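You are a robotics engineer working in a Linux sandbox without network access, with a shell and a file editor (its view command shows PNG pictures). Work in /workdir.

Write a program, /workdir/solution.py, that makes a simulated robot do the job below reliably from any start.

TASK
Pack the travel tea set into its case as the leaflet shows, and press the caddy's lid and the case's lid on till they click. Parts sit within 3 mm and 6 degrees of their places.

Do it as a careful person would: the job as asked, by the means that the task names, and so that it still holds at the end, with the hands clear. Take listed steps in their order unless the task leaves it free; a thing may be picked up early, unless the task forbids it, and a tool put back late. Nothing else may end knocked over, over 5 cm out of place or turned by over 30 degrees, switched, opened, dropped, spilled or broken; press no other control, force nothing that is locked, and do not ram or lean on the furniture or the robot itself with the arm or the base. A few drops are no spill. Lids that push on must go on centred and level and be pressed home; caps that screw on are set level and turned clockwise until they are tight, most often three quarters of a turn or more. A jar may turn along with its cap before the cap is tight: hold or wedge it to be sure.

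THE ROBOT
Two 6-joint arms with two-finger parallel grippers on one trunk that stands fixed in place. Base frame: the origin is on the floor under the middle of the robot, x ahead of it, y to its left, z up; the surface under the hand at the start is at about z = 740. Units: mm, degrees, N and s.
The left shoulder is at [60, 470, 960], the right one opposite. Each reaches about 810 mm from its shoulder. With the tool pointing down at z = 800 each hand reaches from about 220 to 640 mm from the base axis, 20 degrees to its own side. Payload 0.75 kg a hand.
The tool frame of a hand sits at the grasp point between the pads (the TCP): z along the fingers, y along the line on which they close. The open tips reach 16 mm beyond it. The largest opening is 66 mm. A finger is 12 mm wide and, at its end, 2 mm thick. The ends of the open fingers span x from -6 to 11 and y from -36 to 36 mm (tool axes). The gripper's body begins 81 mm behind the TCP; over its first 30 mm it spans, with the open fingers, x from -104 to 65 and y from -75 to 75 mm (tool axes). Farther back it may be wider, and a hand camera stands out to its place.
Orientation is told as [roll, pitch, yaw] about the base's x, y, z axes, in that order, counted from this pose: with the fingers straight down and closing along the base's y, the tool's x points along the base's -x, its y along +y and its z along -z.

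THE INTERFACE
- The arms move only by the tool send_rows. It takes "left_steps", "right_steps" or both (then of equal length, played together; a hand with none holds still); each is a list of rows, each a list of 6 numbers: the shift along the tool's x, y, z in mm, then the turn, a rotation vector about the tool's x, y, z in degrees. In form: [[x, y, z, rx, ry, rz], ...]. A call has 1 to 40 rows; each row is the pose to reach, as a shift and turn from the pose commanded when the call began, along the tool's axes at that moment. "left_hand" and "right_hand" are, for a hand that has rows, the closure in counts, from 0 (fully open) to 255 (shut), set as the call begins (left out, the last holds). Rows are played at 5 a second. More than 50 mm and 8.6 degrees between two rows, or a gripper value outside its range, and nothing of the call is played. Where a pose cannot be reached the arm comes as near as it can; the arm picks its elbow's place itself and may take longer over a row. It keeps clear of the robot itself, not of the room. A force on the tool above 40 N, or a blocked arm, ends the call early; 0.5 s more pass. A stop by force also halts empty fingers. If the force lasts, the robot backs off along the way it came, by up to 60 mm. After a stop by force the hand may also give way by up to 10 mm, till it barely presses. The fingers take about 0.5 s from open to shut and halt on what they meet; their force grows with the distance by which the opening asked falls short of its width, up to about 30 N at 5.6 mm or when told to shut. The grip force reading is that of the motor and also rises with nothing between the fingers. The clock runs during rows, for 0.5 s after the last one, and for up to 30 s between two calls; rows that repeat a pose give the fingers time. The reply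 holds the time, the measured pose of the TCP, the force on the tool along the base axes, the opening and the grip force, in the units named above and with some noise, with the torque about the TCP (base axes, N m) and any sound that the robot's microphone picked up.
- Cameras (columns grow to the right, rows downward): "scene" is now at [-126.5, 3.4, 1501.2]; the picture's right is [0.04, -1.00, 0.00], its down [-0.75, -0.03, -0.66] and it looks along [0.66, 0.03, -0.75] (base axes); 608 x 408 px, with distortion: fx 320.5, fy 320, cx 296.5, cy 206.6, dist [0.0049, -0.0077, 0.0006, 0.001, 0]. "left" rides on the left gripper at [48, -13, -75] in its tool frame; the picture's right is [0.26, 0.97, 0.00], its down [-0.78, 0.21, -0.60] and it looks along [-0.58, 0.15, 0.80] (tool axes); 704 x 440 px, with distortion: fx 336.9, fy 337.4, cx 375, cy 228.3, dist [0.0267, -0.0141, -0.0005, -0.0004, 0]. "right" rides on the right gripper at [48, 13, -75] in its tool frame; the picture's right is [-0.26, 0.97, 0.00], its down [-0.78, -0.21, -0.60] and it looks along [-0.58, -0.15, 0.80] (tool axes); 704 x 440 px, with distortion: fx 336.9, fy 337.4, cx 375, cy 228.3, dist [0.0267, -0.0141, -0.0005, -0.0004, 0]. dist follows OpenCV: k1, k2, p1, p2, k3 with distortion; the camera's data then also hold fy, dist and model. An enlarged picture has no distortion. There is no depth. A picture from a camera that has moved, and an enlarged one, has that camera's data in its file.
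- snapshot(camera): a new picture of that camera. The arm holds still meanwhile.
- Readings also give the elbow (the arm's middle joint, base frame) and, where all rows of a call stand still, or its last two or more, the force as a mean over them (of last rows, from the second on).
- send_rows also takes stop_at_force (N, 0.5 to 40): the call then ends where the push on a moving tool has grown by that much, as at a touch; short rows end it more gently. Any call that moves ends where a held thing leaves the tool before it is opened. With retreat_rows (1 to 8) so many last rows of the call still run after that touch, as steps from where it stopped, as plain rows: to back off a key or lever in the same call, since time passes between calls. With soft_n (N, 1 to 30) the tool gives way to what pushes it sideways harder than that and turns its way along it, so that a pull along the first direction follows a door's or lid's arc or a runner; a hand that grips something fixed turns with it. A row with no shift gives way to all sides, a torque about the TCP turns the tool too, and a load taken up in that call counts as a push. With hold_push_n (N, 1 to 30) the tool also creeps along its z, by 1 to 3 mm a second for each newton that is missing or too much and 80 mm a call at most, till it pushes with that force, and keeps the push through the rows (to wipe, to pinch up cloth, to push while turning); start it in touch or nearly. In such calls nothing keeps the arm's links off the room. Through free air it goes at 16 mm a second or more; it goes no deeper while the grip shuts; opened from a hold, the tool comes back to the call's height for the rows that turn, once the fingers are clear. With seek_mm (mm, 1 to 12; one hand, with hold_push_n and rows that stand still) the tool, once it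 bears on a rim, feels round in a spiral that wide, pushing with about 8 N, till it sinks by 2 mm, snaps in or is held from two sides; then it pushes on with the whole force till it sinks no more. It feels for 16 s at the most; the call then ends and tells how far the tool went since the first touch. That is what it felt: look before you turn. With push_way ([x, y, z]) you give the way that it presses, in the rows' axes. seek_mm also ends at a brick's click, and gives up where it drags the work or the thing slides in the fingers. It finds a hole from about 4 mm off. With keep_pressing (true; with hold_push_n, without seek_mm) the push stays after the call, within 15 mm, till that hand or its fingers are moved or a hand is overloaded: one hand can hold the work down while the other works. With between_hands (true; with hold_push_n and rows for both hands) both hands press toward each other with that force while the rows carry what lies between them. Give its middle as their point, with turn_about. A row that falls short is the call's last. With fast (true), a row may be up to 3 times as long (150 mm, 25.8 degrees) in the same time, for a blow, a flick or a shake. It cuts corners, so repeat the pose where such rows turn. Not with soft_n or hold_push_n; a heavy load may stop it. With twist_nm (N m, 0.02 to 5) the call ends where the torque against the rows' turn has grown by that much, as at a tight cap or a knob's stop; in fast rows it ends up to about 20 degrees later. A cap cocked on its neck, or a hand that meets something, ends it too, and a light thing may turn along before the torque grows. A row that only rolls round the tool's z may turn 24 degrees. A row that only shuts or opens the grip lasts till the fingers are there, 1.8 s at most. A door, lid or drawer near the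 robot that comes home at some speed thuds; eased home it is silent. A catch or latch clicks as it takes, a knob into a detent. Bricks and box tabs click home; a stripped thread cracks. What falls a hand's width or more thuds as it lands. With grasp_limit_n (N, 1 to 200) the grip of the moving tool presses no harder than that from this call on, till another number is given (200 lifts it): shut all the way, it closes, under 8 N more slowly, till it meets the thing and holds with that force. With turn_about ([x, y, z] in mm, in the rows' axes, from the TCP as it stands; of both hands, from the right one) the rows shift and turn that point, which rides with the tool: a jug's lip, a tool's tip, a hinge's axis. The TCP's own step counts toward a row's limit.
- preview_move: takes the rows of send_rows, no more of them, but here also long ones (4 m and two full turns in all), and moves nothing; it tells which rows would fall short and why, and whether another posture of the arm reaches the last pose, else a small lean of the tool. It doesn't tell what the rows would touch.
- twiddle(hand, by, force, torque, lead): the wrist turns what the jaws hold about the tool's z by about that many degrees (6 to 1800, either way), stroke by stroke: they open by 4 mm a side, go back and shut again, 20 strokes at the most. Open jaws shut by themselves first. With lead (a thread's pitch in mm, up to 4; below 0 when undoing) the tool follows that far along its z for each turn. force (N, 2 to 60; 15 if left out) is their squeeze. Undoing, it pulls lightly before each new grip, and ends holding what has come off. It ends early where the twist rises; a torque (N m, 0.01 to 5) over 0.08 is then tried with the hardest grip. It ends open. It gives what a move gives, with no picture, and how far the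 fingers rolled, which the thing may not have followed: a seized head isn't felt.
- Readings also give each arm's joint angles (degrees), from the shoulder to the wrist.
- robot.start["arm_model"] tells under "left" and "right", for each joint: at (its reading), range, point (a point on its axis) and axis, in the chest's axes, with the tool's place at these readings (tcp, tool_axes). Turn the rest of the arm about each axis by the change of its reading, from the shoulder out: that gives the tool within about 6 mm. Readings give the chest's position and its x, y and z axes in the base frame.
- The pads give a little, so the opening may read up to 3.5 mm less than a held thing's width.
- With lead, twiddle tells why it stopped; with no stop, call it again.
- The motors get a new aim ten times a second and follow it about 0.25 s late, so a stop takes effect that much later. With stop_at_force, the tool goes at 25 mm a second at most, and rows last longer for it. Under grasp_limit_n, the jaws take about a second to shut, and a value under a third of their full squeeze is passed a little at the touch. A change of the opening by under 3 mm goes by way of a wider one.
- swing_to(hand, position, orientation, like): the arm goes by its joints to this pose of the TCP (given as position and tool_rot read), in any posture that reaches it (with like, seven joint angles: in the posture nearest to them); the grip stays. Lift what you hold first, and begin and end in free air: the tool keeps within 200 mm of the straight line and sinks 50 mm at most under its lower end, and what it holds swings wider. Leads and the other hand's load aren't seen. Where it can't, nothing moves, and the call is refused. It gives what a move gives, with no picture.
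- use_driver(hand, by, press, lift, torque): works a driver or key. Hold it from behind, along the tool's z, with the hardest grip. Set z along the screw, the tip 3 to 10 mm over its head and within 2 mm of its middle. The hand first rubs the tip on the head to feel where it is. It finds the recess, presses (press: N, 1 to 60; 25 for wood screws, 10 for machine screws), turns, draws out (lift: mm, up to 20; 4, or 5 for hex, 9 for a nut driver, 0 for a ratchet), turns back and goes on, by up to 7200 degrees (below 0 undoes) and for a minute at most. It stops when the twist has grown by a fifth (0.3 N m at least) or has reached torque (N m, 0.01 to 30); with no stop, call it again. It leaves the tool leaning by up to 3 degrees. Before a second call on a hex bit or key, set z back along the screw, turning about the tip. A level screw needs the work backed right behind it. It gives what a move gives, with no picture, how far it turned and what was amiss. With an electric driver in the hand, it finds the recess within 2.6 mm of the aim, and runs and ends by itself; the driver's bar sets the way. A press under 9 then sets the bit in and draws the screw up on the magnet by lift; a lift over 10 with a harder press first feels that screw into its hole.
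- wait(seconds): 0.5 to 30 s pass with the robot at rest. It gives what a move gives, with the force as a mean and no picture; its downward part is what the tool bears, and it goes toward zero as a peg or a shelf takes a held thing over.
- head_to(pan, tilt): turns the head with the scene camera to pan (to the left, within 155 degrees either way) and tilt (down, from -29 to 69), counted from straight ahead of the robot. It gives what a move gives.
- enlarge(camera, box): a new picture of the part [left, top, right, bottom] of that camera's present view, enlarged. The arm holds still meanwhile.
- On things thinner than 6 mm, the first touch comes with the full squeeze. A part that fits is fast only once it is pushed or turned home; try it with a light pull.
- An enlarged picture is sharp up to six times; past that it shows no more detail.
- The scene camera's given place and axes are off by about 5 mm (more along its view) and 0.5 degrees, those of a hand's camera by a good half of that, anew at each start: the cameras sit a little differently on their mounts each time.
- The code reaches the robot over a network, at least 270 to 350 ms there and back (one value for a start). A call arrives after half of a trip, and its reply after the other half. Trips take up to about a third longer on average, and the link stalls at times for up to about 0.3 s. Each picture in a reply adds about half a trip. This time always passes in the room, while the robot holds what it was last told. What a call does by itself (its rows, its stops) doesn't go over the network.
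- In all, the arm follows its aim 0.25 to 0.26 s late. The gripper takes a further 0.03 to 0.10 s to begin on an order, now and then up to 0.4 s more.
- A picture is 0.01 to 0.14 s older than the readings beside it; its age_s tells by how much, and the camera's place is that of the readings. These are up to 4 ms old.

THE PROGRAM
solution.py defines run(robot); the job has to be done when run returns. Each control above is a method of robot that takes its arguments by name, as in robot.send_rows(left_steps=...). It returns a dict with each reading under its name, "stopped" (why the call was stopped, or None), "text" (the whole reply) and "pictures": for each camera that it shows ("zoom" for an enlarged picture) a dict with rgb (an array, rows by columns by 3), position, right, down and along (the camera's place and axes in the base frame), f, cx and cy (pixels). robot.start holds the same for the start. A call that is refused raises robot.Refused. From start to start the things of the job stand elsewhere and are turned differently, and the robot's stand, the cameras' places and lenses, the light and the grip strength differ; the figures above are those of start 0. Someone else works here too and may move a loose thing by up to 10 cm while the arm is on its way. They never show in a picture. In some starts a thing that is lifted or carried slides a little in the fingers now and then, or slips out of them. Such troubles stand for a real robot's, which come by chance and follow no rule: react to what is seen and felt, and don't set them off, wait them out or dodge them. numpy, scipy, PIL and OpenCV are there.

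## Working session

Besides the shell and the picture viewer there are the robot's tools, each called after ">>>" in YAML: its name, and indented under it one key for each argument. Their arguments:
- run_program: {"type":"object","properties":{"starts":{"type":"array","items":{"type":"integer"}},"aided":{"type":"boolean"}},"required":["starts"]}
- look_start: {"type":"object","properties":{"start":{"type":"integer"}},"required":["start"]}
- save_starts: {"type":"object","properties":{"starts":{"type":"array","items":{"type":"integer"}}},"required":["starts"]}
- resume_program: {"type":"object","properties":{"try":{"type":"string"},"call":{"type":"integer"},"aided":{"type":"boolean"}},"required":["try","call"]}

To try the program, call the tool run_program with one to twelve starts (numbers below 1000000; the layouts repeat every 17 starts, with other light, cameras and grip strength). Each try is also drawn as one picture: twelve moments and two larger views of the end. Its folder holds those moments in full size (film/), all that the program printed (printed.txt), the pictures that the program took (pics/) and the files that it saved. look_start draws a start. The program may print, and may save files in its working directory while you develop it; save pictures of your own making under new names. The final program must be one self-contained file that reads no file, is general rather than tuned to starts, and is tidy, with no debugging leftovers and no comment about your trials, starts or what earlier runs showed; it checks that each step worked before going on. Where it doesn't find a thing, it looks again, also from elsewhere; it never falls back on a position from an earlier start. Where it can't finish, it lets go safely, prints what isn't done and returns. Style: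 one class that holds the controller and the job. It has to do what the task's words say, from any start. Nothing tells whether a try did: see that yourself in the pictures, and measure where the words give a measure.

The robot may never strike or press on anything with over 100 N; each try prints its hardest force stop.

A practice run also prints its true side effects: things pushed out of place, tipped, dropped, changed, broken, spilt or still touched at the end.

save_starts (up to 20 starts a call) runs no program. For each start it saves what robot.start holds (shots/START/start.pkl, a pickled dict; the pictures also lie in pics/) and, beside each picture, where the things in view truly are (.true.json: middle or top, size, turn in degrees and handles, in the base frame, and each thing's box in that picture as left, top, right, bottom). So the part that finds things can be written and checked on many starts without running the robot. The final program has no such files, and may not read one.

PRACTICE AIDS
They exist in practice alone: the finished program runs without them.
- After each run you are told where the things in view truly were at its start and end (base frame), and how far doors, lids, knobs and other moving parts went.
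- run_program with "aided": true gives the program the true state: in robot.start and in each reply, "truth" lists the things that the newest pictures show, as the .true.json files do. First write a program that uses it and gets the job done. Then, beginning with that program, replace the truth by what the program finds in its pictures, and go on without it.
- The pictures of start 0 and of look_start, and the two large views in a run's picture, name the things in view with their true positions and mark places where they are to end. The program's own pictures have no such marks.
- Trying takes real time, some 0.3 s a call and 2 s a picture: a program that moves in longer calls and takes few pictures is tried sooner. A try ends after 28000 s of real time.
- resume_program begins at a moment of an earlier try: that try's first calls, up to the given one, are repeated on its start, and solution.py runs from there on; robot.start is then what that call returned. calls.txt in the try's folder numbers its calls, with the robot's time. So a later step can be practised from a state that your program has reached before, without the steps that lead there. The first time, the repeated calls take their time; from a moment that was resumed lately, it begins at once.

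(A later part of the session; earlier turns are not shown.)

```bash
cd /workdir && cat p1_math.py p2_shapes.py p3_models.py
```

```text
"""Packs the travel tea set into its case, in the order of the leaflet.

Lengths are in mm and angles in degrees. A pose is a 4 x 4 matrix in the base frame; a part's
own frame lies in the middle of its underside, with z up.
"""
from collections import Counter, namedtuple
from itertools import permutations, product, takewhile

import cv2
import numpy as np
from scipy.linalg import block_diag
from scipy.signal import correlate
from scipy.spatial import KDTree
from scipy.spatial.transform import Rotation

X, Y, Z = np.eye(3)
RAD = np.pi / 180
TABLE = 740.0
WORK_AREA = np.array([[220, -640], [760, 660]], float)   # the corners of what is searched


# ---------------------------------------------------------------- poses

def rot(vector):
    return cv2.Rodrigues(np.asarray(vector, float) * RAD)[0]


def rotvec(matrix):
    return Rotation.from_matrix(matrix[:3, :3]).as_rotvec(degrees=True)


def pose(position=(0, 0, 0), rotation=np.eye(3)):
    result = np.eye(4)
    result[:3, :3], result[:3, 3] = rotation, position
    return result


def upright(x, y, z, yaw=0.0):
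    return pose((x, y, z), rot(Z * yaw))


def inverse(frame):
    return pose(-frame[:3, 3] @ frame[:3, :3], frame[:3, :3].T)


def apply(frame, points):
    return np.asarray(points, float) @ frame[:3, :3].T + frame[:3, 3]


def nudged(frame, twist):
    """The pose shifted, and turned about its own origin, along the outer axes."""
    return pose(frame[:3, 3] + twist[:3], rot(twist[3:]) @ frame[:3, :3])


def shifted(frame, shift):
    return pose(frame[:3, 3] + shift, frame[:3, :3])


def gap(start, end):
    """The twist with which nudged() takes start to end."""
    return np.r_[end[:3, 3] - start[:3, 3], rotvec(end[:3, :3] @ start[:3, :3].T)]


def lever(arm):
    """Takes a twist about one point to the same twist about a point that lies arm away."""
    result = np.eye(6)
    result[:3, 3:] = np.cross(np.eye(3), arm).T * RAD
    return result


def both(rotation):
    """Takes a twist from the axes of this rotation to the outer ones."""
    return np.kron(np.eye(2), rotation[:3, :3])


def yaw_of(frame):
    return np.arctan2(frame[1, 0], frame[0, 0]) / RAD


def tilt_of(frame):
    return np.arccos(np.clip(frame[2, 2], -1, 1)) / RAD


def wrapped(angle, period=360.0):
    return (angle + period / 2) % period - period / 2


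def norm(vectors):
    return np.linalg.norm(vectors, axis=-1)


def unit(vectors):
    return vectors / (norm(vectors)[..., None] + 1e-9)


def spread(shift, turn):
    """Covariance of a twist from standard deviations (one for all axes, or one for each)."""
    return np.diag(np.r_[np.broadcast_to(shift, 3), np.broadcast_to(turn, 3)].astype(float) ** 2)



def doubt_on_table(shift, turn):
    return spread((shift, shift, 0.2), (0.1, 0.1, turn))


def level_grid(z, pitch):
    """Points all over the work area at one height; rows run along x and columns along y."""
    x, y = np.meshgrid(*[np.arange(low, high, pitch) for low, high in WORK_AREA.T], indexing='ij')
    return np.dstack([x, y, np.full_like(x, z)])

# ---------------------------------------------------------------- shapes
# An edge is a set of rows: point (3), tangent (3), outward way (3), rounding radius, and the
# step in brightness going outward (1 brighter, -1 darker, 0 not known).

def edge_rows(points, tangents, outward, rounding, step):
    rows = np.zeros((len(points), 11))
    rows[:, :3], rows[:, 3:6], rows[:, 6:9] = points, tangents, outward
    rows[:, 9], rows[:, 10] = rounding, step
    return rows


def ring(radius, z, step=0, rounding=0.0, centre=(0, 0), count=72):
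    angle = (np.arange(count) + 0.5) * 2 * np.pi / count
    out = np.c_[np.cos(angle), np.sin(angle), np.zeros(count)]
    return edge_rows(out * radius + [*centre, z], np.cross(Z, out), out, rounding, step)


def circle(radius, z, count=12):
    return ring(radius, z, count=count)[:, :3]


def line(start, end, outward, step=0, rounding=0.0, pitch=4.0):
    start, end = np.array(start, float), np.array(end, float)
    count = max(2, round(norm(end - start) / pitch))
    share = (np.arange(count)[:, None] + 0.5) / count
    return edge_rows(start + share * (end - start), unit(end - start), outward, rounding, step)


def rectangle(half_x, half_y, z, step=0, rounding=0.0, centre=(0, 0), corner=0.0, pitch=4.0):
    middle = np.array([*centre, z], float)
    sides = [(X, half_x, Y, half_y), (-X, half_x, Y, half_y), (Y, half_y, X, half_x), (-Y, half_y, X, half_x)]
    return np.vstack([line(middle + out * far - way * (half - corner), middle + out * far + way * (half - corner),
                           out, step, rounding, pitch) for out, far, way, half in sides])


def trough_end(x, radius):
    """The U at the end of the scoop's trough."""
    angle = np.linspace(0, np.pi, 14)
    out = np.c_[np.zeros(14), np.cos(angle), -np.sin(angle)]
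    return edge_rows(out * radius + [x, 0, 11], np.cross(X, out), out, 0, 0)


def in_box(points, low, high):
    return np.all((points > low) & (points < high), axis=-1)


class Shape:
    """What a thing looks like (its edges) and the room that it takes (solid)."""

    def __init__(self, edges, radius, height, solid, box=(0, 0), period=0, hollow=False):
        self.fixed_edges = np.vstack(edges)
        self.radius, self.height, self.solid = radius, height, solid
        self.box = np.array(box, float)   # half its length and width, unless it is round
        self.period = period              # the turn after which it looks the same, unless it is round
        self.hollow = hollow              # whether it leaves all its own edges in sight
        self.outline = rectangle(*box, 0, pitch=10)[:, :3] if period else circle(radius, 0, 16)

    def twin(self, frame):
        """The turn nearest to this frame's among those that do not show on the thing."""
        yaw = yaw_of(frame)
        return upright(0, 0, 0, yaw - wrapped(yaw, self.period) if self.period else yaw)

    def distance(self, points):
        """How far points lie outside its footprint."""
        if not self.box.any():
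            return norm(points[..., :2]) - self.radius
        beyond = np.abs(points[..., :2]) - self.box
        return norm(np.maximum(beyond, 0)) + np.minimum(beyond.max(axis=-1), 0)

    def edges(self, eye):
        return self.fixed_edges

    def hides(self, points, eye, start=1.6):
        """Which of these points lie behind the thing, seen from the eye (all in its own frame)."""
        way = unit(eye - points)
        to_middle = Z * self.height / 2 - points
        ball = np.hypot(self.radius, self.height / 2)
        nearest = np.sum(to_middle * way, axis=1)
        hidden = np.zeros(len(points), bool)
        near = (norm(to_middle - nearest[:, None] * way) < ball) & (nearest > -ball)
        along = np.maximum(nearest[near] - ball, start)[:, None] + np.arange(0, 2 * ball, max(0.9, ball / 70))
        along = np.minimum(along, norm(eye - points[near])[:, None])
        hidden[near] = self.solid(points[near, None] + along[..., None] * way[near, None]).any(axis=1)
        return hidden


class Round(Shape):
    """A turned part, given by its half section; flanks are the walls whose outline shows."""
    FINE = 4

    def __init__(self, section, rings, flanks=(), clear=False):
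        self.section, self.flanks = np.array(section, float), flanks
        radius, height = self.section.max(axis=0)
        self.filled = np.zeros((int(height * self.FINE) + 4, int(radius * self.FINE) + 4), np.uint8)
        if not clear:
            cv2.fillPoly(self.filled, [np.int32(self.section * self.FINE + [0, 1])], 1)
            self.filled = cv2.erode(self.filled, np.ones((3, 3), np.uint8))
        super().__init__(rings, radius, height, self.within)

    def within(self, points):
        row = np.clip(points[..., 2] * self.FINE + 1, 0, len(self.filled) - 1).astype(int)
        column = np.minimum(np.hypot(points[..., 0], points[..., 1]) * self.FINE, self.filled.shape[1] - 1)
        return self.filled[row, column.astype(int)] > 0

    def edges(self, eye):
        rows = [self.fixed_edges]
        for (r0, z0), (r1, z1) in self.flanks:
            cosine = (r0 + (eye[2] - z0) * (r1 - r0) / (z1 - z0)) / (np.hypot(eye[0], eye[1]) + 1e-9)
            for side in (-1, 1) if abs(cosine) < 0.9 else ():
                angle = np.arctan2(eye[1], eye[0]) + side * np.arccos(cosine)
                out = np.array([np.cos(angle), np.sin(angle), 0])
                rows.append(line(out * r0 + Z * z0, out * r1 + Z * z1, out, pitch=3.0))
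        return np.vstack(rows)


class Fruit(Shape):
    """A plump thing: its outline runs lower on the side that faces the eye."""

    def __init__(self, radius, height, outline, slant):
        super().__init__([outline], radius, height, lambda p: norm(p - Z * height / 2) < height / 2, hollow=True)
        self.slant = slant

    def edges(self, eye):
        rows = self.fixed_edges.copy()
        facing = np.sum(unit(eye - rows[:, :3]) * rows[:, 6:9], axis=1)
        rows[:, 2] -= self.slant * np.clip(4 * facing, -1, 1)
        return rows

FOAM_TOP = 38.0
WELLS = {'pot': (-61, 20.5, 37, 8), 'cups 1': (12, 33, 25, 14.5), 'cups 2': (72, 33, 25, 14.5),
         'persimmon': (16, -32, 20, 24), 'caddy': (72, -30, 23, 8)}   # x, y, radius, floor
SLOT = (-56, -42, 44, 12, 31)                                         # x, y, half length, half width, floor

SHAPES = {
    'case': Shape(
        [ring(r, FOAM_TOP, 1, centre=(x, y), count=round(1.5 * r)) for x, y, r, _ in WELLS.values()]
        + [rectangle(*SLOT[2:4], FOAM_TOP, 1, centre=SLOT[:2], corner=2),
           rectangle(105, 65, FOAM_TOP, -1, corner=7, pitch=5)],
        130, FOAM_TOP, lambda p: in_box(p, (-104, -64, 0), (104, 64, FOAM_TOP - 1)), box=(110, 70), period=360),
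    'pitcher': Round(
        [(0, 0), (34, 0), (36, 2), (36, 55), (33.5, 55), (33.5, 4), (0, 4)],
        [ring(35, 54, 0, 1.2), ring(35, 54, 0, -1.2)], clear=True),
    'teapot': Round(
        [(0, 0), (30, 0), (32.5, 3), (32.5, 36), (37, 36), (37, 46), (33.5, 46), (33.5, 39), (29.5, 39), (29.5, 4), (0, 4)],
        [ring(36.5, 45.5, -1, 0.5), ring(33.5, 46, 1), ring(29.5, 39, 1)], [((32.5, 4), (32.5, 34))]),
    'strainer': Round(
        [(0, 0), (28.5, 0), (28.5, 28), (32.5, 28), (32.5, 30), (25.5, 30), (25.5, 3), (0, 3)],
        [ring(32.5, 30, -1), ring(25.5, 30, 1)], [((28.5, 2), (28.5, 26))]),
    'teapot lid': Round(
        [(0, 0), (24, 0), (24, 6), (32.5, 6), (32.5, 8), (6, 15), (5, 18), (7.5, 20), (7.5, 26), (6, 28), (0, 28)],
        [ring(32, 7.5, -1, 0.5), ring(6, 28, 0, count=24)]),
    'cup': Round(
        [(0, 0), (15, 0), (15, 3), (17, 3), (26, 30), (24.3, 30), (15.3, 5), (0, 5)],
        [ring(25.5, 29.5, -1, 0.5)], [((17, 3), (26, 30))]),
    'caddy': Round(
        [(0, 0), (22, 0), (22, 47), (19.3, 47), (19.3, 57.5), (0, 57.5)],
        [ring(18.6, 57.8, 1), ring(21.9, 47), ring(22.1, 0.4, 1)], [((22.1, 2), (22.1, 44))]),
    'caddy lid': Round(
        [(0, 0), (22.4, 0), (22.4, 14.5), (21, 16), (0, 16)],
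        [ring(20.9, 16.2), ring(22.3, 14.4), ring(22.3, 0.3)], [((22.3, 1), (22.3, 14))]),
    'persimmon': Fruit(18.9, 30, ring(7.2, 14.7, 0, 11.7), 3.2),
    'scoop': Shape(
        [line((-42, y, 17), (42, y, 17), Y * way, -1, pitch=3) for y, way in ((11, 1), (8.5, -1), (-8.5, 1), (-11, -1))]
        + [line((x, y - 1, 17), (x, y + 1, 17), X * np.sign(x), -1, pitch=0.5) for x in (-43, 43) for y in (-9.75, 9.75)]
        + [trough_end(x, radius) for x in (-43, 43) for radius in (8.5, 11)],
        45, 17, lambda p: (in_box(p, (-42.7, -11, 0), (42.7, 11, 16.7))
                           & (np.abs(np.hypot(p[..., 1], np.minimum(p[..., 2] - 11, 0)) - 9.75) < 1)), box=(43, 11), period=180),
    'case lid': Shape(
        [rectangle(109.7, 69.7, 68.6, corner=9, pitch=7), rectangle(110, 70, 0.3, corner=9, pitch=8),
         rectangle(43, 6.8, 90.2, 0, 2, corner=1, pitch=3)]
        + [rectangle(30.2, 10.2, 68.6, -1, centre=(0, y), corner=1, pitch=2.5) for y in (-42.1, 42.1)],
        130, 92, lambda p: in_box(p, (-109, -69, 0), (109, 69, 67.8)) | in_box(p, (-44, -8, 0), (44, 8, 91)),
        box=(110, 70), period=180),
}

# Spots on each thing that show from above, their shade against the table's, and how much it varies.
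Colour = namedtuple('Colour', 'spots shade leeway')
COLOURS = {
    'case': Colour([(x, y, FOAM_TOP) for x, y in [(-100, -20), (-100, 58), (-60, -23), (-20, -15), (-20, 55), (-6, -58),
                                                  (42, 0), (42, 58), (44, -56), (98, -58), (100, 0)]],
                   (0.34, -0.35, 0.2), (0.07, 0.07, 0.25)),
    'case lid': Colour(list(product((-90, -65, 65, 90), (-45, 0, 45), [68])), (0.14, 0.16, -0.13), (0.06, 0.05, 0.25)),
    'pitcher': Colour(circle(35, 54), (0.27, -0.29, 0), (0.12, 0.12, 0.4)),
    'teapot': Colour(circle(35, 46), (0.02, 0.01, 0.33), (0.05, 0.05, 0.2)),
    'strainer': Colour(circle(29, 30), (0.19, 0.09, 0.57), (0.06, 0.06, 0.22)),
    'teapot lid': Colour(circle(22, 10), (0.01, 0, 0.4), (0.05, 0.05, 0.2)),
    'cup': Colour(circle(16, 29), (0.18, 0.07, 0.2), (0.05, 0.05, 0.3)),
    'caddy': Colour(circle(10, 57), (0.66, -0.93, -1.35), (0.25, 0.3, 0.5)),
    'caddy lid': Colour(circle(12, 16), (0.27, -0.2, 0.25), (0.13, 0.3, 0.55)),
    'persimmon': Colour(circle(14, 20), (0.63, -0.33, -0.15), (0.17, 0.14, 0.3)),
    'scoop': Colour(list(product((-35, -15, 15, 35), (-6, 0, 6), [17])), (0.31, -0.22, -0.37), (0.09, 0.09, 0.35)),
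}


def fingers(opening):
    """The two fingers, about the point between their tips; their inner faces draw apart toward the hand."""
    def solid(points):
        back, x, y = -points[..., 2], points[..., 0], np.abs(points[..., 1]) - opening / 2
        bulge = np.clip(back - 42, 0, 12) * 0.85
        return ((back > -1) & (back < 85) & (y > 0.1 * back - 1) & (y < np.minimum(2.5 + 0.46 * back, 28))
                & (x > -6.2 - 0.37 * back) & (x < np.minimum(6 + 0.19 * back + bulge, 27)))

    def spot(x, y, back):
        return [x, side * (y + opening / 2), -back]
    edges = []
    for side in (-1, 1):
        edges += [line(spot(5.2, 1.75, 1), spot(11.5, 16.9, 34), X + side * Y, 1, pitch=1.5),
                  line(spot(-5.5, 0.1, 1), spot(-17.7, 3.5, 34), -X - side * Y, 1, pitch=1.5),
                  line(spot(-4.5, 0, 0), spot(4.4, 0, 0), Z - side * Y, 1, pitch=0.5)]
    return Shape(edges, 64, -84, solid, hollow=True)


def hand_points(opening):
    """Points on the outside of the fingers and under the gripper's body."""
    finger = [(x, side * (opening / 2 + y), -back)
              for back in (0, 8, 16, 28, 42, 60, 80) for side in (-1, 1)
              for x in (-6 - 0.37 * back, 0, 6 + 0.3 * back) for y in (0.1 * back, min(2 + 0.46 * back, 28))]
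    body = [(x, y, -z) for x in np.linspace(-108, 62, 8) for y in np.linspace(-75, 75, 7) for z in (95, 127)]
    return np.array(finger + body + [(52, y, -82) for y in (-25, 0, 25)], float)
```

```bash
cd /workdir && cat p4_vision.py
```

```text
# ---------------------------------------------------------------- pictures

def sample(image, pixels):
    pixels = np.asarray(pixels, np.float32)
    if pixels.ndim == 2:
        return sample(image, pixels[None])[0]
    return cv2.remap(image, pixels, None, cv2.INTER_LINEAR, borderMode=cv2.BORDER_REPLICATE)


class Fit:
    """A thing's pose in a camera's frame, what the picture tells of it, and how well it matches."""

    def __init__(self, frame, information, score, seen):
        self.frame, self.information, self.score, self.seen = frame, information, score, seen


class Picture:
    """One picture, with the pose of its camera (x right, y down, z along the view)."""
    STRIDE = 0.5   # pixels between samples across an edge

    def __init__(self, data):
        self.rgb = np.asarray(data['rgb'])
        self.size = np.array(self.rgb.shape[1::-1])
        self.focal = np.array([data['f'], data.get('fy', data['f'])], float)
        self.centre = np.array([data['cx'], data['cy']], float)
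        self.lens = np.asarray(data.get('dist', np.zeros(5)), float)
        axes = np.array([data['right'], data['down'], data['along']], float).T
        self.camera = pose(data['position'], Rotation.from_matrix(axes).as_matrix())
        self.smooth = cv2.GaussianBlur(self.rgb.astype(np.float32), (0, 0), 0.7)
        self.screens = []   # (shape, pose in the camera's frame) of what may hide other things

    def pixels(self, points):
        flat = np.clip(points[..., :2] / np.maximum(points[..., 2:], 1e-3), -1.6, 1.6)
        x, y = flat[..., 0], flat[..., 1]
        k1, k2, p1, p2, k3 = self.lens
        r2 = x * x + y * y
        gain = 1 + r2 * (k1 + r2 * (k2 + r2 * k3))
        bent = np.stack([x * gain + 2 * p1 * x * y + p2 * (r2 + 2 * x * x),
                         y * gain + 2 * p2 * x * y + p1 * (r2 + 2 * y * y)], axis=-1)
        return bent * self.focal + self.centre

    def holds(self, pixels, border=3):
        return np.all((pixels > border) & (pixels < self.size - 1 - border), axis=-1)

    def visible_edges(self, shape, frame):
        eye = inverse(frame)[:3, 3]
        edges = shape.edges(eye)
        points = apply(frame, edges[:, :3]) + self.outward(edges, frame) * edges[:, 9:10]
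        keep = self.holds(self.pixels(points)) & (points[:, 2] > 10)
        if not shape.hollow:
            keep[keep] = ~shape.hides(apply(inverse(frame), points[keep]), eye)
        for other, where in self.screens:
            back = inverse(where)
            keep[keep] = ~other.hides(apply(back, points[keep]), back[:3, 3], start=0.0)
        return edges[keep]

    @staticmethod
    def outward(edges, frame):
        way = unit(np.cross(edges[:, 3:6] @ frame[:3, :3].T, apply(frame, edges[:, :3])))
        return way * np.sign(np.sum(way * (edges[:, 6:9] @ frame[:3, :3].T), axis=1))[:, None]

    def trace(self, edges, frame):
        """Pixels and outward normals of edge points, and how a twist moves them along these."""
        out = self.outward(edges, frame)
        points = apply(frame, edges[:, :3]) + out * edges[:, 9:10]
        pixels = self.pixels(points)
        slopes = np.stack([self.pixels(points + 0.1 * axis) - pixels for axis in np.eye(3)], axis=-1) / 0.1
        tangent = unit(np.einsum('nij,nj->ni', slopes, edges[:, 3:6] @ frame[:3, :3].T))
        normals = np.c_[-tangent[:, 1], tangent[:, 0]]
        normals *= np.sign(np.einsum('ni,nij,nj->n', normals, slopes, out))[:, None]
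        pull = np.einsum('ni,nij->nj', normals, slopes)
        return pixels, normals, np.c_[pull, np.cross(points - frame[:3, 3], pull) * RAD]

    def responses(self, edges, pixels, normals, reach):
        """Contrast across each edge, at offsets of up to reach pixels: from 0 (none) toward 1."""
        count = int(np.ceil(reach / self.STRIDE))
        offsets = np.arange(-count - 2, count + 3) * self.STRIDE
        spots = pixels[:, None] + offsets[:, None] * normals[:, None]
        tangents = np.c_[-normals[:, 1], normals[:, 0]][:, None]
        colour = sum(sample(self.smooth, spots + side * tangents) for side in (-1.5, 0, 1.5)) / 3
        change = colour[:, 4:] - colour[:, :-4]
        light = change.mean(axis=2)
        tint = norm(change - light[..., None])
        signed = np.where(edges[:, 10:] == 0, np.abs(light), np.maximum(light * edges[:, 10:], -0.3 * light * edges[:, 10:]))
        contrast = np.hypot(signed, tint) / (colour.mean(axis=(1, 2))[:, None] + 40)
        return offsets[2:-2], contrast / (contrast + 0.06) * self.holds(spots[:, 2:-2], 1)

    def ridges(self, edges, pixels, normals, reach):
        """The responses where they peak, and the exact offsets of these peaks."""
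        offsets, response = self.responses(edges, pixels, normals, reach + self.STRIDE)
        before, here, after = response[:, :-2], response[:, 1:-1], response[:, 2:]
        peak = (here >= before) & (here > after)
        exact = offsets[1:-1] + self.STRIDE * np.clip(0.5 * (before - after) / (before - 2 * here + after - 1e-9), -1, 1)
        return exact, here * peak

    def guess(self, shape, frame, doubt, tries=1500, best=3):
        """Poses within the doubt (a covariance) whose edges fall on those of the picture."""
        edges = self.visible_edges(shape, frame)
        if len(edges) < 12:
            return []
        pixels, normals, slopes = self.trace(edges, frame)
        random = np.random.default_rng(0)
        root = np.linalg.cholesky(doubt)
        width = np.sqrt(np.mean((slopes @ root) ** 2) * 6)
        exact, strength = self.ridges(edges, pixels, normals, min(3.5 * width, 45) + 3)
        half, rows = exact.shape[1] // 2, np.arange(len(edges))
        draws = random.normal(size=(tries, 6)) * 1.2
        for blur in np.geomspace(max(width / 3, 1.5), 1.0, 4):
            span = np.arange(-int(4 * blur), int(4 * blur) + 1)
            near = np.max([np.roll(strength, k, axis=1) * np.exp(-0.5 * (k * self.STRIDE / blur) ** 2) for k in span], axis=0)
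            columns = np.clip(np.rint(draws @ (slopes @ root).T / self.STRIDE).astype(int) + half, 0, 2 * half)
            merit = near[rows, columns].mean(axis=1) - 0.004 * np.sum(draws ** 2, axis=1)
            leaders = draws[np.argsort(-merit)[:tries // 15]]
            local = np.linalg.inv(np.eye(6) + (slopes @ root).T @ (slopes @ root) / len(edges) / (0.4 * blur) ** 2)
            draws = np.vstack([leaders, np.repeat(leaders, 14, axis=0)
                               + random.normal(size=(14 * len(leaders), 6)) @ np.linalg.cholesky(local).T * 0.6])
        kept = []
        for twist in leaders @ root.T:
            if len(kept) < best and all(np.std(slopes @ (twist - other)) > 1.5 for other in kept):
                kept.append(twist)
        return [nudged(frame, twist) for twist in kept]

    def refine(self, shape, frame, expected, doubt, blurs=(3, 2.2, 1.5, 1.2, 1, 1)):
        """Pulls the edges onto those of the picture, held toward the expected pose by its doubt."""
        prior = np.linalg.inv(doubt)
        for step, blur in enumerate(blurs):
            if step % 3 == 0:
                edges = self.visible_edges(shape, frame)
                if len(edges) < 12:
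                    return None
            pixels, normals, slopes = self.trace(edges, frame)
            exact, strength = self.ridges(edges, pixels, normals, 2.5 * blur)
            merit = strength ** 2 * np.exp(-0.5 * (exact / (1.3 * blur)) ** 2)
            pick = np.arange(len(edges)), merit.argmax(axis=1)
            miss, found = exact[pick], strength[pick]
            twist = np.zeros(6)
            for _ in range(3):
                weight = found ** 2 / (1 + ((miss - slopes @ twist) / (0.6 * blur)) ** 2) ** 2
                information = slopes.T @ (slopes * weight[:, None]) * 1.5
                twist = np.linalg.solve(information + prior, slopes.T @ (miss * weight) * 1.5 + prior @ gap(frame, expected))
            frame = nudged(frame, twist)
        score = np.mean(found * np.exp(-0.5 * ((miss - slopes @ twist) / 0.9) ** 2))
        return Fit(frame, information, score, len(edges))

    def fit(self, shape, expected, doubt, start=None):
        """The best match of a shape near the expected pose (in the camera's frame), or None."""
        starts = self.guess(shape, expected, doubt) if start is None else self.guess(shape, *start)
        fits = [self.refine(shape, frame, expected, doubt) for frame in starts]

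        def merit(fit):
            off = gap(expected, fit.frame)
            return fit.score - 0.003 * off @ np.linalg.solve(doubt, off)
        return max(filter(None, fits), key=merit, default=None)



def stitched(tiles):
    """One picture from enlarged parts of a view."""
    parts = [Picture(tile) for tile in tiles]
    focal = parts[0].focal[0]
    low = np.min([-part.centre / part.focal for part in parts], axis=0) * focal
    high = np.max([(part.size - part.centre) / part.focal for part in parts], axis=0) * focal
    width, height = (high - low).astype(int)
    rgb = np.zeros((height, width, 3), np.uint8)
    for part in parts:
        scale = focal / part.focal
        cv2.warpAffine(part.rgb, np.c_[np.diag(scale), -low - scale * part.centre], (width, height), rgb,
                       cv2.INTER_LINEAR, cv2.BORDER_TRANSPARENT)
    return Picture(dict(tiles[0], rgb=rgb, cx=-low[0], cy=-low[1]))


Sighting = namedtuple('Sighting', 'merit kind pose seen')   # its pose in the base's frame and in the camera's


class Overview:
    """A picture of the table, searched in the base frame."""

    def __init__(self, picture, camera_pose):
        self.picture, self.camera_pose, self.back = picture, camera_pose, inverse(camera_pose)
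        grid = level_grid(TABLE, 8)[7:-10, 20:-8].reshape(-1, 3)
        self.table = np.median(self.shades(grid[self.holds(grid)]), axis=0)

    def holds(self, points):
        seen = apply(self.back, points)
        return self.picture.holds(self.picture.pixels(seen)) & (seen[..., 2] > 10)

    def shades(self, points):
        """Colours as logarithms: red against green, blue against green, and green."""
        colour = np.log(sample(self.picture.smooth, self.picture.pixels(apply(self.back, points))) + 5)
        return colour @ np.array([[1, 0, 0], [-1, -1, 1], [0, 1, 0]])

    def oddness(self, kind, where):
        """How far the colour at this pose is from that of the kind, in leeways."""
        spots, shade, leeway = COLOURS[kind]
        return norm((np.median(self.shades(apply(where, spots)), axis=0) - self.table - shade) / leeway)

    def bare(self, grid):
        """At which of these points the table shows."""
        return self.holds(grid) & (norm((self.shades(grid) - self.table) / (0.09, 0.09, 0.8)) < 1)

    def candidates(self, kind, level):
        """Poses, best first, at which the picture has edges like the upper ones of the kind."""
        shape = SHAPES[kind]
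        edges = shape.fixed_edges[np.abs(shape.fixed_edges[:, 2] - shape.fixed_edges[0, 2]) < 2]
        pitch = 2 if shape.radius < 60 else 4
        grid = level_grid(level + edges[0, 2], pitch)
        along_x, along_y = np.gradient(cv2.GaussianBlur(self.shades(grid), (0, 0), 0.6), axis=(0, 1))
        power = np.sum((along_x + 1j * along_y) ** 2, axis=2) * self.holds(grid)
        field = power / (np.abs(power) + 0.002)
        half = int(shape.radius / pitch) + 2
        yaws = np.arange(0, shape.period, 150 * pitch / shape.radius) if shape.period else [0]
        scores = []
        for yaw in yaws:
            points, outward = [part @ rot(Z * yaw)[:2].T for part in (edges[:, :3], edges[:, 6:9])]
            cells = np.rint((points + outward * edges[:, 9:10]) / pitch).astype(int) + half
            kernel = np.zeros((2 * half + 1, 2 * half + 1), complex)
            np.add.at(kernel, tuple(cells.T), (outward @ [1, 1j]) ** 2 / len(edges))
            scores.append(correlate(field, kernel, 'same', 'fft').real)
        best = np.max(scores, axis=0)
        peaks = np.argwhere((best == cv2.dilate(best, np.ones((7, 7)))) & (best > 0.1))
        return [upright(*grid[i, j, :2], level, yaws[np.argmax([score[i, j] for score in scores])])
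                for i, j in sorted(peaks, key=lambda peak: -best[tuple(peak)])[:150]]

    def sightings(self, kind, count, level=TABLE):
        """Where things of a kind seem to stand."""
        found = []
        doubt = both(self.back) @ spread((4, 4, 6), (2, 2, 4)) @ both(self.back).T
        for where in [where for where in self.candidates(kind, level) if self.oddness(kind, where) < 3.5][:count + 3]:
            fit = self.picture.fit(SHAPES[kind], self.back @ where, doubt)
            if fit:
                where = self.camera_pose @ fit.frame
                merit = fit.score - 0.06 * self.oddness(kind, where) ** 2
                eye, ray = self.camera_pose[:3, 3], where[:3, 3] - self.camera_pose[:3, 3]
                found.append(Sighting(merit, kind, upright(*eye + ray * (level - eye[2]) / ray[2], yaw_of(where)), fit.frame))
        return found
```

```bash
cd /workdir && cat p5_world.py
```

```text
# ---------------------------------------------------------------- what is where

class Belief:
    """A Kalman filter over all that is known only roughly: arms, cameras and things."""

    def __init__(self):
        self.members, self.covariance = [], np.zeros((0, 0))

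    def enrol(self, member, doubt):
        first = len(self.covariance)
        self.members.append(member)
        self.covariance = block_diag(self.covariance, doubt)
        return slice(first, len(self.covariance))

    def doubt(self, slopes):
        return slopes @ self.covariance @ slopes.T

    def learn(self, slopes, information, pull):
        """Takes in a measured twist; pull is the information times what was measured."""
        gain = self.covariance @ slopes.T @ np.linalg.inv(np.eye(len(slopes)) + information @ self.doubt(slopes))
        change = gain @ pull
        self.covariance -= gain @ information @ slopes @ self.covariance
        self.covariance = (self.covariance + self.covariance.T) / 2
        for member in self.members:
            member.correct(change[member.slots])


class Frame:
    """A pose in the belief, which rides on a parent or stands in the base frame."""

    def __init__(self, belief, local, doubt, parent=None):
        self.belief, self.local, self.parent = belief, local, parent
        self.slots = belief.enrol(self, doubt)

    @property
    def pose(self):
        return self.parent.pose @ self.local if self.parent else self.local

    @property
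    def place(self):
        return self.pose[:3, 3]

    def correct(self, change):
        self.local = nudged(self.local, change)

    def slopes(self):
        """How the pose, as a twist, depends on the belief's unknowns."""
        outer = self.parent.pose[:3, :3] if self.parent else np.eye(3)
        result = np.zeros((6, len(self.belief.covariance)))
        result[:, self.slots] = both(outer)
        return result + lever(outer @ self.local[:3, 3]) @ self.parent.slopes() if self.parent else result

    def seen_from(self, other):
        """The pose in another's frame, and its slopes."""
        if other is None:
            return self.pose, self.slopes()
        outer, inner = other.pose, self.pose
        return inverse(outer) @ inner, both(outer).T @ (self.slopes() - lever(inner[:3, 3] - outer[:3, 3]) @ other.slopes())

    def ride_on(self, parent):
        self.local, slopes = self.seen_from(parent)
        self.parent = parent
        change = np.eye(len(self.belief.covariance))
        change[self.slots] = slopes
        self.belief.covariance = change @ self.belief.covariance @ change.T

    def loosen(self, doubt):
        self.belief.covariance[self.slots, self.slots] += doubt

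    def reset(self, local, doubt, parent=None):
        self.local, self.parent = local, parent
        self.belief.covariance[self.slots] = self.belief.covariance[:, self.slots] = 0
        self.loosen(doubt)


class Thing(Frame):
    """A part of the set. It has no parent while it stands on the table, and lies far off till it is found."""

    def __init__(self, belief, kind):
        super().__init__(belief, pose((-5000, 0, 0)), spread(1, 1))
        self.kind, self.shape, self.lost = kind, SHAPES[kind], True

    @property
    def top(self):
        return self.place[2] + self.shape.height

    def distance(self, points):
        return self.shape.distance(apply(inverse(upright(*self.place, yaw_of(self.pose))), points))

    def room(self, points):
        """The least distance from these points to the thing's side or top."""
        return np.maximum(self.distance(points), points[:, 2] - self.top).min()


# ---------------------------------------------------------------- arms

DOWN = np.diag([-1.0, 1.0, -1.0])   # the tool's axes with the fingers straight down


class Arm:
    """An arm's geometry, the error of its readings, and the friction of its joints."""
    UPPER, FOREARM, HAND = np.array([60.0, 0, 300]), 300.0, 199.7
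    FLANGE = np.array([[0, 0, 1], [0, 1, 0], [-1, 0, 0]], float)
    TIPS = pose((4, 0, 16))   # the frame that is steered, the "tool", lies between the fingertips
    STRETCH = 596             # the farthest that the wrist goes from the shoulder
    STIFFNESS = np.array([0.75, 4.6, 4.0, 0.18, 0.65, 0.18])   # N m a degree
    LOWEST, HIGHEST = np.array([-100, -60, 28, -90, 15, -155]), np.array([100, 69, 165, 90, 120, 155])

    def __init__(self, belief, side, start):
        self.belief, self.side = belief, side
        self.sign = 1 if side == 'left' else -1
        self.shoulder = np.array([60.0, 470 * self.sign, 960])
        self.senses = np.array([-self.sign, 1, 1, -self.sign, 1, -self.sign])
        self.errors = np.zeros(15)   # of the joints' zeros, their sag under weight, the shoulder's place
        self.slots = belief.enrol(self, np.diag(np.r_[[2.0] * 6, 0.01, 1, 2, 0.01, 6, 0.01, [3] * 3] ** 2))
        self.tool = Frame(belief, self.TIPS, spread(3, 2), self)
        self.told_mount = inverse(self.reading(start)) @ Picture(start['pictures'][side]).camera
        self.camera = Frame(belief, inverse(self.TIPS) @ self.told_mount, spread(3, 0.35), self.tool)
        self.commanded = self.reading(start)
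        self.joints = self.solve(self.commanded)
        self.opening = start[side + '_gripper_width']
        self.load = self.grip = self.origin = None   # what it holds, how, and where that stood
        self.borne = 0.0               # the weight that hangs on the tool

    def reading(self, reply):
        turn = Rotation.from_euler('xyz', reply[self.side + '_tool_rot'], degrees=True)
        return pose(reply[self.side + '_position'], turn.as_matrix() @ DOWN)

    def note(self, reply):
        """Takes in the readings of a reply; the pose and the joints are each rounded, so both are used."""
        joints = np.delete(reply[self.side + '_joint angles'], 2)
        tool, turning = self.turning(joints)
        weighted = turning.T / [0.08, 0.08, 0.08, 0.04, 0.04, 0.04] / 0.06
        self.joints = joints + np.linalg.solve(weighted @ turning + np.eye(6) / 0.04 ** 2, weighted @ gap(tool, self.reading(reply)))
        self.opening = reply[self.side + '_gripper_width']

    def chain(self, joints):
        """The tool's pose at these joint angles, and a point on and the axis of each joint."""
        angles = joints * self.senses
        waist = rot(Z * angles[0])
        upper = waist @ rot(Y * angles[1])
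        fore = upper @ rot(Y * (angles[2] - 90))
        rolled = fore @ rot(X * angles[3])
        bent = rolled @ rot(Y * angles[4])
        elbow = self.shoulder + upper @ self.UPPER
        wrist = elbow + fore[:, 0] * self.FOREARM
        axes = np.array([Z, waist[:, 1], waist[:, 1], fore[:, 0], rolled[:, 1], bent[:, 0]]) * self.senses[:, None]
        return (pose(wrist + bent[:, 0] * self.HAND, bent @ rot(X * angles[5]) @ self.FLANGE),
                np.array([self.shoulder, self.shoulder, elbow, wrist, wrist, wrist]), axes)

    def turning(self, joints):
        """The pose at these joint angles, and its twist for a degree of each."""
        tool, points, axes = self.chain(joints)
        return tool, np.c_[np.cross(axes, tool[:3, 3] - points) * RAD, axes].T

    def solve(self, tool):
        """The joint angles for a pose of the tool; out of reach, the arm is stretched toward it."""
        wrist = tool[:3, 3] - self.HAND * tool[:3, 2] - self.shoulder
        upper, crook = norm(self.UPPER), np.arctan2(self.UPPER[0], self.UPPER[2])
        bend = np.arccos(np.clip((wrist @ wrist - upper ** 2 - self.FOREARM ** 2) / (2 * upper * self.FOREARM), -1, 1))
        rise = np.arctan2(wrist[2], norm(wrist[:2])) + np.arctan2(self.FOREARM * np.sin(bend), upper + self.FOREARM * np.cos(bend))
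        first = np.array([np.arctan2(wrist[1], wrist[0]), np.pi / 2 - crook - rise, bend + crook]) / RAD
        rest = (rot(Z * first[0]) @ rot(Y * (first[1] + first[2] - 90))).T @ tool[:3, :3] @ self.FLANGE.T
        last = [np.arctan2(rest[1, 0], -rest[2, 0]), np.arccos(np.clip(rest[0, 0], -1, 1)), np.arctan2(rest[0, 1], rest[0, 2])]
        return np.r_[first, np.array(last) / RAD] * self.senses

    def weight(self, joints):
        """How hard the arm's weight turns each joint, about 1 at the stretched shoulder."""
        tool, points, axes = self.chain(joints)
        elbow, wrist = points[2:4]
        masses = [(0.4 * self.shoulder + 0.6 * elbow, 1.0, 2), ((elbow + wrist) / 2, 0.9, 3), (wrist + 90 * tool[:3, 2], 1.0, 6)]
        return -sum(mass * np.cross(axes, spot - points)[:, 2] * (np.arange(6) < borne) for spot, mass, borne in masses) / 1000

    def true_joints(self, joints):
        return joints + self.errors[:6] + self.errors[6:12] * self.weight(joints)

    @property
    def pose(self):
        return shifted(self.chain(self.true_joints(self.joints))[0], self.errors[12:])

    def slopes(self):
        turning = self.turning(self.true_joints(self.joints))[1]
        result = np.zeros((6, len(self.belief.covariance)))
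        result[:, self.slots] = np.c_[turning, turning * self.weight(self.joints), np.eye(6, 3)]
        return result

    def correct(self, change):
        self.errors += change

    def joints_for(self, tool):
        """What the joints read when the tool truly stands at this pose."""
        joints = self.solve(self.flange_for(tool)) - self.errors[:6]
        return joints - self.errors[6:12] * self.weight(joints)

    def flange_for(self, tool):
        return shifted(tool @ inverse(self.tool.local), -self.errors[12:])

    def stretch(self, tool):
        return norm(apply(self.flange_for(tool), -Z * self.HAND) - self.shoulder)

    def eased(self, tool):
        """The pose, leaning toward the shoulder as far as it takes to reach it."""
        axis = unit(np.cross(Z, self.shoulder - tool[:3, 3]))
        for _ in range(25):
            excess = max(self.stretch(tool) - self.STRETCH, 3 * min(self.joints_for(tool)[1] - self.HIGHEST[1], 2))
            if excess < 0:
                break
            tool = nudged(tool, np.r_[0, 0, 0, axis * min(excess / 3.5 + 0.02, 3)])
        return tool

    def reaches(self, tool):
        joints = self.joints_for(tool)
        return self.stretch(tool) < self.STRETCH and np.all((joints > self.LOWEST) & (joints < self.HIGHEST))

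    def between(self, start, goal, count):
        """Poses along a straight line, on which the wrist rolls the way that its range allows."""
        def parts(tool):
            axis = np.cross(tool[:3, 2], Z)
            tilt = unit(axis) * np.arcsin(min(norm(axis), 1)) / RAD
            ahead = np.arctan2(*(tool[:3, 3] - self.shoulder)[1::-1]) / RAD
            return np.r_[tool[:3, 3], tilt, ahead + wrapped(yaw_of(rot(-tilt) @ tool[:3, :3] @ DOWN) - ahead)]
        first, last = parts(start), parts(goal)
        count = max(count, int(norm(last[3:] - first[3:]) / 6.5) + 1)
        return [pose(row[:3], rot(row[3:6]) @ rot(Z * row[6]) @ DOWN) for row in np.linspace(first, last, count + 1)[1:]]

    def order_for(self, joints, ways, force=(0, 0, 0)):
        """The pose to command so that the joints, moving these ways (-1 to 1), rest here under a force."""
        load = abs(self.weight(joints)[1])
        tool, turning = self.turning(joints)
        torques = force @ (lever(tool[:3, :3] @ self.TIPS[:3, 3]) @ turning)[:3] / RAD / 1000
        sag = np.array([0, 0.15 + 1.45 * load, 0.28, 0, 0.12, 0]) + torques / self.STIFFNESS
        friction = np.array([0.16, 0.62 + 0.68 * load, 0.33, 0.08, 0.19, 0.14])
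        return self.chain(joints - sag + ways * friction)[0]
```

```bash
cd /workdir && sed -n 1,330p p6_job.py
```

```text
# ---------------------------------------------------------------- grips and steps

FULL_OPENING = 66.0

# The spot on a part where the fingers bear (they close along its y), how far the tips reach below
# that, how thick the part is there, and how wide the fingers stand before and after they hold it.
Grip = namedtuple('Grip', 'spot depth width before after')


def grips(height, *rest, offset=0):
    return [Grip(upright(0, y, height), *rest) for y in sorted({offset, -offset})]


def web_grips():
    """The case is taken by the foam between two of its wells."""
    for (*first, near, _), (*second, far, _) in permutations(WELLS.values(), 2):
        way = np.subtract(second, first)
        width = norm(way) - near - far
        if width < 45:
            spot = upright(*first + unit(way) * (near + width / 2), FOAM_TOP - 4, np.arctan2(way[1], way[0]) / RAD - 90)
            yield Grip(spot, 5, width, width + 16, width + 14)


GRIPS = {
    'case': list(web_grips()),
    'pitcher': grips(52, 7, 2.5, 18, 9, offset=34.8),
    'teapot': grips(44, 3, 3.5, 13, 9, offset=35.2),
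    'strainer': grips(29, 4, 7.3, 20, 12, offset=28.9),
    'teapot lid': grips(24, 4, 15, 36, 26),
    'cup': grips(29, 4, 52, 66, 59),
    'caddy': grips(44, 5, 44, 62, 50),
    'caddy lid': grips(10, 5, 46, 62, 54),
    'scoop': grips(15, 3.5, 2.5, 13, 8, offset=9.75),
    'persimmon': grips(12, 3, 38, 56, 43),
    'case lid': grips(86, 7, 16, 44, 36),
}
WEIGHTS = {'case': 3.0, 'case lid': 5.0}            # N that the arm bears; the other parts hardly count
SKEWS = {'case': 10, 'case lid': 13, 'scoop': 13}   # how far askew the fingers may take these, to reach them

# Where a part goes, the height of its foot in the case, how far above that seat it first meets
# what takes it in, and how far above the seat it is let go.
Step = namedtuple('Step', 'kind place foot entry drop')
PLACES = {**{name: well[:2] for name, well in WELLS.items()}, 'slot': SLOT[:2], 'top': (0, 0)}
LEAFLET = [
    Step('pitcher', 'pot', 8, 30, 0.5),
    Step('teapot', 'pot', 27, 36, 0.5),
    Step('strainer', 'pot', 38, 29, 10),
    Step('teapot lid', 'pot', 62, 10, 0.5),
    *[Step('cup', well, 14.5 + 9.7 * layer, 23.5, 1.5) for layer in range(3) for well in ('cups 1', 'cups 2')],
    Step('caddy', 'caddy', 8, 30, 0.5),
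    Step('caddy lid', 'caddy', 59, 7, 0),
    Step('scoop', 'slot', 31, 7, 0.5),
    Step('persimmon', 'persimmon', 24, 14, 6.5),
    Step('case lid', 'top', 30, 8, 0),
]

# How a part is handled: hold is the tool's pose in the part's frame, and turn is the part's turn,
# which does not show on it, against the place where it goes.
Plan = namedtuple('Plan', 'cost arm grip lean hold turn')


class Setback(Exception):
    """Something went amiss; the step is begun again after a fresh look."""


def paced(start, orders):
    """The same poses, with more between those that lie too far apart for one row."""
    result = []
    for order in orders:
        twist = gap(start, order)
        count = int(max(norm(twist[:3]) / 49, norm(twist[3:]) / 8.4)) + 1
        result += [nudged(start, twist * (k + 1) / count) for k in range(count)]
        start = order
    return result


def backed_off(tool, up, back):
    """The tool raised, and drawn back toward its camera's side, from where it sees the spot below."""
    return shifted(tool, Z * up + unit(tool[:3, 0] * [1, 1, 0]) * back)


# ---------------------------------------------------------------- the job

class Packer:
    """Drives the robot through the job."""
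    HOME = np.array([365.0, 10.0])   # where both hands reach all over the case from above
    PARKING = np.array([340.0, 450.0, 1070.0])
    LOOKOUTS = [(380, 330, 900), (350, 120, 900), (260, 480, 930), (260, 100, 930), (470, 420, 930), (470, 180, 930)]
    MAP_PITCH = 5

    def __init__(self, robot):
        self.robot, self.belief = robot, Belief()
        self.arms = [Arm(self.belief, side, robot.start) for side in ('left', 'right')]
        self.head = Frame(self.belief, pose(), spread(6, 0.6))
        self.case = Thing(self.belief, 'case')
        self.things = [self.case] + [Thing(self.belief, step.kind) for step in LEAFLET]
        self.stacks = {place: [] for place in PLACES}
        self.bare = self.back = None   # the chart of the table
        self.clicks = 0

    def report(self, *words):
        print(*words)

    # ------------------------------------------------------------ the job, step by step

    def run(self):
        steps = list(LEAFLET)
        try:
            self.persist(self.get_ready)
            while steps:
                self.persist(self.pack, steps[0])
                if steps[0].kind in ('caddy lid', 'case lid'):
                    self.persist(self.press_home, steps[0])
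                self.report('packed:', steps.pop(0).kind)
        except Setback as setback:
            self.report(f'giving up ({setback}); not done:', ', '.join(step.kind for step in steps))
        finally:
            self.clear_hands()

    def persist(self, action, *arguments, tries=5):
        for attempt in range(tries):
            try:
                if attempt:
                    self.clear_hands()
                    self.survey()
                return action(*arguments)
            except (Setback, self.robot.Refused) as setback:
                self.report('setback:', setback)
                last = setback
        raise Setback(last)

    def get_ready(self):
        """Finds all the things, and learns from them how each arm's readings err."""
        for arm in self.arms:
            self.match(Picture(self.robot.start['pictures'][arm.side]), arm.camera, arm.tool, fingers(arm.opening))
            self.swing(arm, self.PARKING * [1, arm.sign, 1])
        self.call('head_to', pan=0, tilt=52)
        self.survey()
        for arm in self.arms:
            for lookout in self.LOOKOUTS[:2]:
                self.look_out(arm, lookout)

    def pack(self, step):
        self.bring_case()
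        loose = [thing for thing in self.loose_parts() if thing.kind == step.kind]
        if not loose or self.case.lost:
            raise Setback(f'the {"case" if loose else step.kind} is not to be seen')
        part = min(loose, key=lambda thing: norm(thing.place - self.case.place))
        plan = self.plan(part, shifted(self.seat(step), Z * step.drop))
        if plan is None or plan.lean > 20:
            self.set_aside(part)
            plan = self.plan(part, shifted(self.seat(step), Z * step.drop))
        self.pick(part, plan)
        self.insert(part, plan, step)

    def seat(self, step):
        """The pose in which a part belongs: centred on the mouth of the one below it, if there is one."""
        stack = self.stacks[step.place]
        x, y = apply(stack[-1].local, Z * stack[-1].shape.height)[:2] if stack else PLACES[step.place]
        return self.case.pose @ upright(x, y, step.foot)

    def bring_case(self):
        """Clears the way for the case and slides it to where both hands work well."""
        if self.case.lost or norm(self.case.place[:2] - self.HOME) < 45 and abs(wrapped(yaw_of(self.case.pose) - 90, 180)) < 25:
            return
        routes = [self.route(self.HOME + [0, aside], lateness) for aside in (0, 25) for lateness in (1, 0.4, 2.5, 0.1, 10)]
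        route = min(routes, key=lambda route: sum(thing.shape.radius ** 2 for thing in self.in_the_way(route)))
        swept = np.vstack([apply(where, self.case.shape.outline * share) for where in route for share in (0.3, 0.7, 1.1)])
        for thing in self.in_the_way(route):
            self.set_aside(thing, swept)
        plan = self.plan(self.case, route[-1])
        if plan is None:
            return
        arm = plan.arm
        self.grasp(self.case, plan)
        self.move(arm, *[shifted(where @ plan.hold, Z * 2) for where in route[1:]], speed=70, free=False)
        self.move(arm, route[-1] @ plan.hold, speed=40, free=False)
        self.let_go(arm)
        self.case.reset(upright(*self.case.place[:2], TABLE, yaw_of(self.case.pose)), doubt_on_table(4, 3))
        self.inspect(arm, self.case)

    def route(self, end, lateness):
        """Poses that take the case to lie across the robot at the end; it turns early or late on the way."""
        start, yaw = self.case.place[:2], yaw_of(self.case.pose)
        turn = wrapped(90 - yaw, 180)
        return [upright(*start + (end - start) * share ** max(1, 1 / lateness), TABLE, yaw + turn * share ** max(1, lateness))
                for share in np.linspace(0, 1, 15)]

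    def in_the_way(self, route):
        def blocks(thing):
            outline = apply(thing.pose, thing.shape.outline)
            rooms = [self.case.shape.distance(apply(inverse(where), outline)).min() for where in route]
            return min(rooms) < min(20, rooms[0] - 1)
        return sorted(filter(blocks, self.loose_parts()), key=lambda thing: thing.place[0])

    def loose_parts(self):
        return [thing for thing in self.things[1:] if thing.parent is None and not thing.lost]

    def set_aside(self, part, keep_clear=(), dig=True):
        """Moves a part to a free spot within easy reach; first, if need be, what keeps the hand from it."""
        reach = self.plan(part)
        if dig and (reach is None or reach.cost > reach.lean ** 2 / 10 + 200):
            reach = self.plan(part, ignore=self.loose_parts())
            hand = apply(part.pose @ reach.hold, hand_points(reach.grip.before)) if reach else np.zeros((1, 3))
            for thing in self.loose_parts():
                if thing is not part and thing.room(hand) < 5:
                    self.set_aside(thing, np.vstack([hand, *keep_clear]), dig=False)
        reach = self.plan(part)
        if reach is None:
            raise Setback(f'the {part.kind} is out of reach')
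        for spot in self.free_spots(part, reach.arm, keep_clear):
            plan = self.plan(part, spot)
            if plan and plan.cost < reach.cost + 150:
                self.pick(part, plan)
                return self.set_down(plan.arm, spot @ plan.turn)
        raise Setback(f'there is no room for the {part.kind}')

    # ------------------------------------------------------------ handling

    def grasp(self, part, plan):
        """Closes in on a part, looking twice, and shuts the fingers on it."""
        if plan is None:
            raise Setback(f'there is no way to take the {part.kind}')
        arm, grip = plan.arm, plan.grip

        def above(up):
            tool = part.pose @ plan.hold
            return arm.eased(shifted(tool, Z * (part.top - tool[2, 3] + up)))
        self.travel(arm, backed_off(above(55), 0, 30), opening=FULL_OPENING)
        self.inspect(arm, part)
        self.move(arm, above(12), speed=100)
        self.inspect(arm, part)
        self.move(arm, above(3), speed=40, opening=grip.before)
        self.settle(arm, above(3), 0.7)
        goal = arm.eased(part.pose @ plan.hold)
        self.move(arm, goal, speed=40)
        self.settle(arm, goal, 0.7, tries=2)
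        if norm(gap(arm.tool.pose, goal)[:3]) > 4:
            raise Setback(f'the fingers did not get down round the {part.kind}')
        self.set_fingers(arm, 0)
        if not grip.width / 2 < arm.opening < grip.width + 5:
            raise Setback(f'the fingers did not close on the {part.kind}')
        arm.load, arm.grip, arm.origin, arm.borne = part, grip, part.pose, WEIGHTS.get(part.kind, 0.0)
        part.ride_on(arm.tool)
        part.loosen(spread((0.7, 1, 0.7), (3, 2, 1)))

    def pick(self, part, plan):
        self.grasp(part, plan)
        self.move(plan.arm, shifted(plan.arm.tool.pose, Z * 25), speed=60, free=False)
        self.inspect(plan.arm, part)

    def let_go(self, arm):
        """Opens the fingers as far as needed and draws them up and back, to where the camera sees the spot."""
        part, arm.load, arm.borne = arm.load, None, 0.0
        part.ride_on(None)
        self.send(arm, [arm.order_for(arm.joints, 0)] * 2, arm.grip.after)
        clear = shifted(arm.tool.pose, Z * (part.top + 12 - arm.tool.place[2]))
        self.move(arm, clear, backed_off(clear, 35, 25), speed=80, free=False)
        self.set_fingers(arm, FULL_OPENING)

    def set_down(self, arm, spot):
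        part = arm.load
        self.travel(arm, shifted(spot @ inverse(part.local), Z * 20))
        self.inspect(arm, part)
        self.move(arm, shifted(spot @ inverse(part.local), Z * 3), speed=60)
        self.move(arm, shifted(spot @ inverse(part.local), -Z * 0.5), speed=20, free=False)
        self.let_go(arm)
        part.reset(spot, doubt_on_table(3, 4))
        self.inspect(arm, part)

    def insert(self, part, plan, step):
        """Lowers the held part into its seat, lets go, and sees that it sits."""
        arm, stack = plan.arm, self.stacks[step.place]
        guides = [self.case] + stack[-1:]

        def goal(up):
            return shifted(self.seat(step) @ plan.turn @ inverse(part.local), Z * up)
        highest = max(thing.top for thing in self.things if thing.parent is self.case or thing is self.case)
        if part.kind == 'case lid':
            self.travel(arm, backed_off(goal(highest - self.seat(step)[2, 3] + 15), 0, 130))
            self.inspect(arm, self.case, part)
            self.travel(arm, goal(highest - self.seat(step)[2, 3] + 8))
        else:
            self.travel(arm, backed_off(goal(step.entry + 35), 0, 25))
            self.inspect(arm, self.case, part, glimpse=stack[-1:])
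        for nudge in [(0, 0), (0, 0), (0.8, 0), (-0.8, 0), (0, 0.8), (0, -0.8)]:
            self.move(arm, goal(step.entry + 6), speed=80)
            self.align(arm, part, guides)
            self.move(arm, shifted(goal(step.entry + 2), [*nudge, 0]), speed=40)
            self.settle(arm, shifted(goal(step.entry + 2), [*nudge, 0]))
            if self.lower(arm, shifted(goal(0), [*nudge, 0]), step):
                break
        else:
            raise Setback(f'the {part.kind} does not go in')
        self.let_go(arm)
        part.reset(inverse(self.case.pose) @ self.seat(step) @ plan.turn, spread(1.5, 2.5), self.case)
        self.check_seat(arm, part, step)

    def align(self, arm, part, guides):
        if part.kind != 'case lid':
            return self.inspect(arm, part, glimpse=guides)
        other = self.other(arm)
        self.inspect(arm, part)
        self.move(other, upright(self.case.place[0], self.case.place[1] + 290 * other.sign, TABLE + 110, -90 * other.sign) @ pose(rotation=DOWN))
        self.inspect(other, part, glimpse=[self.case])

    def lower(self, arm, seated, step):
        """Goes down in stages, so that a part that has caught on an edge is not forced."""
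        for up in sorted({max(step.entry - depth, step.drop) for depth in (10, 40)}, reverse=True):
            goal = shifted(seated, Z * up)
            self.move(arm, goal, speed=30, free=False)
            self.report('  lower', up, gap(goal, arm.tool.pose))
            if arm.tool.place[2] - goal[2, 3] > 6:
                return False
        return True

    def check_seat(self, arm, part, step):
        try:
            self.inspect(arm, part, glimpse=[self.case])
            off = gap(self.seat(step), part.pose)
            self.report('  seated', off, tilt_of(part.pose))
            if norm(off[:2]) > 3 or abs(off[2]) > 3 or tilt_of(part.pose) > 5:
                raise Setback(f'the {part.kind} does not sit right')
        except Setback:
            part.ride_on(None)
            raise
        self.stacks[step.place].append(part)

    def press_home(self, step):
```

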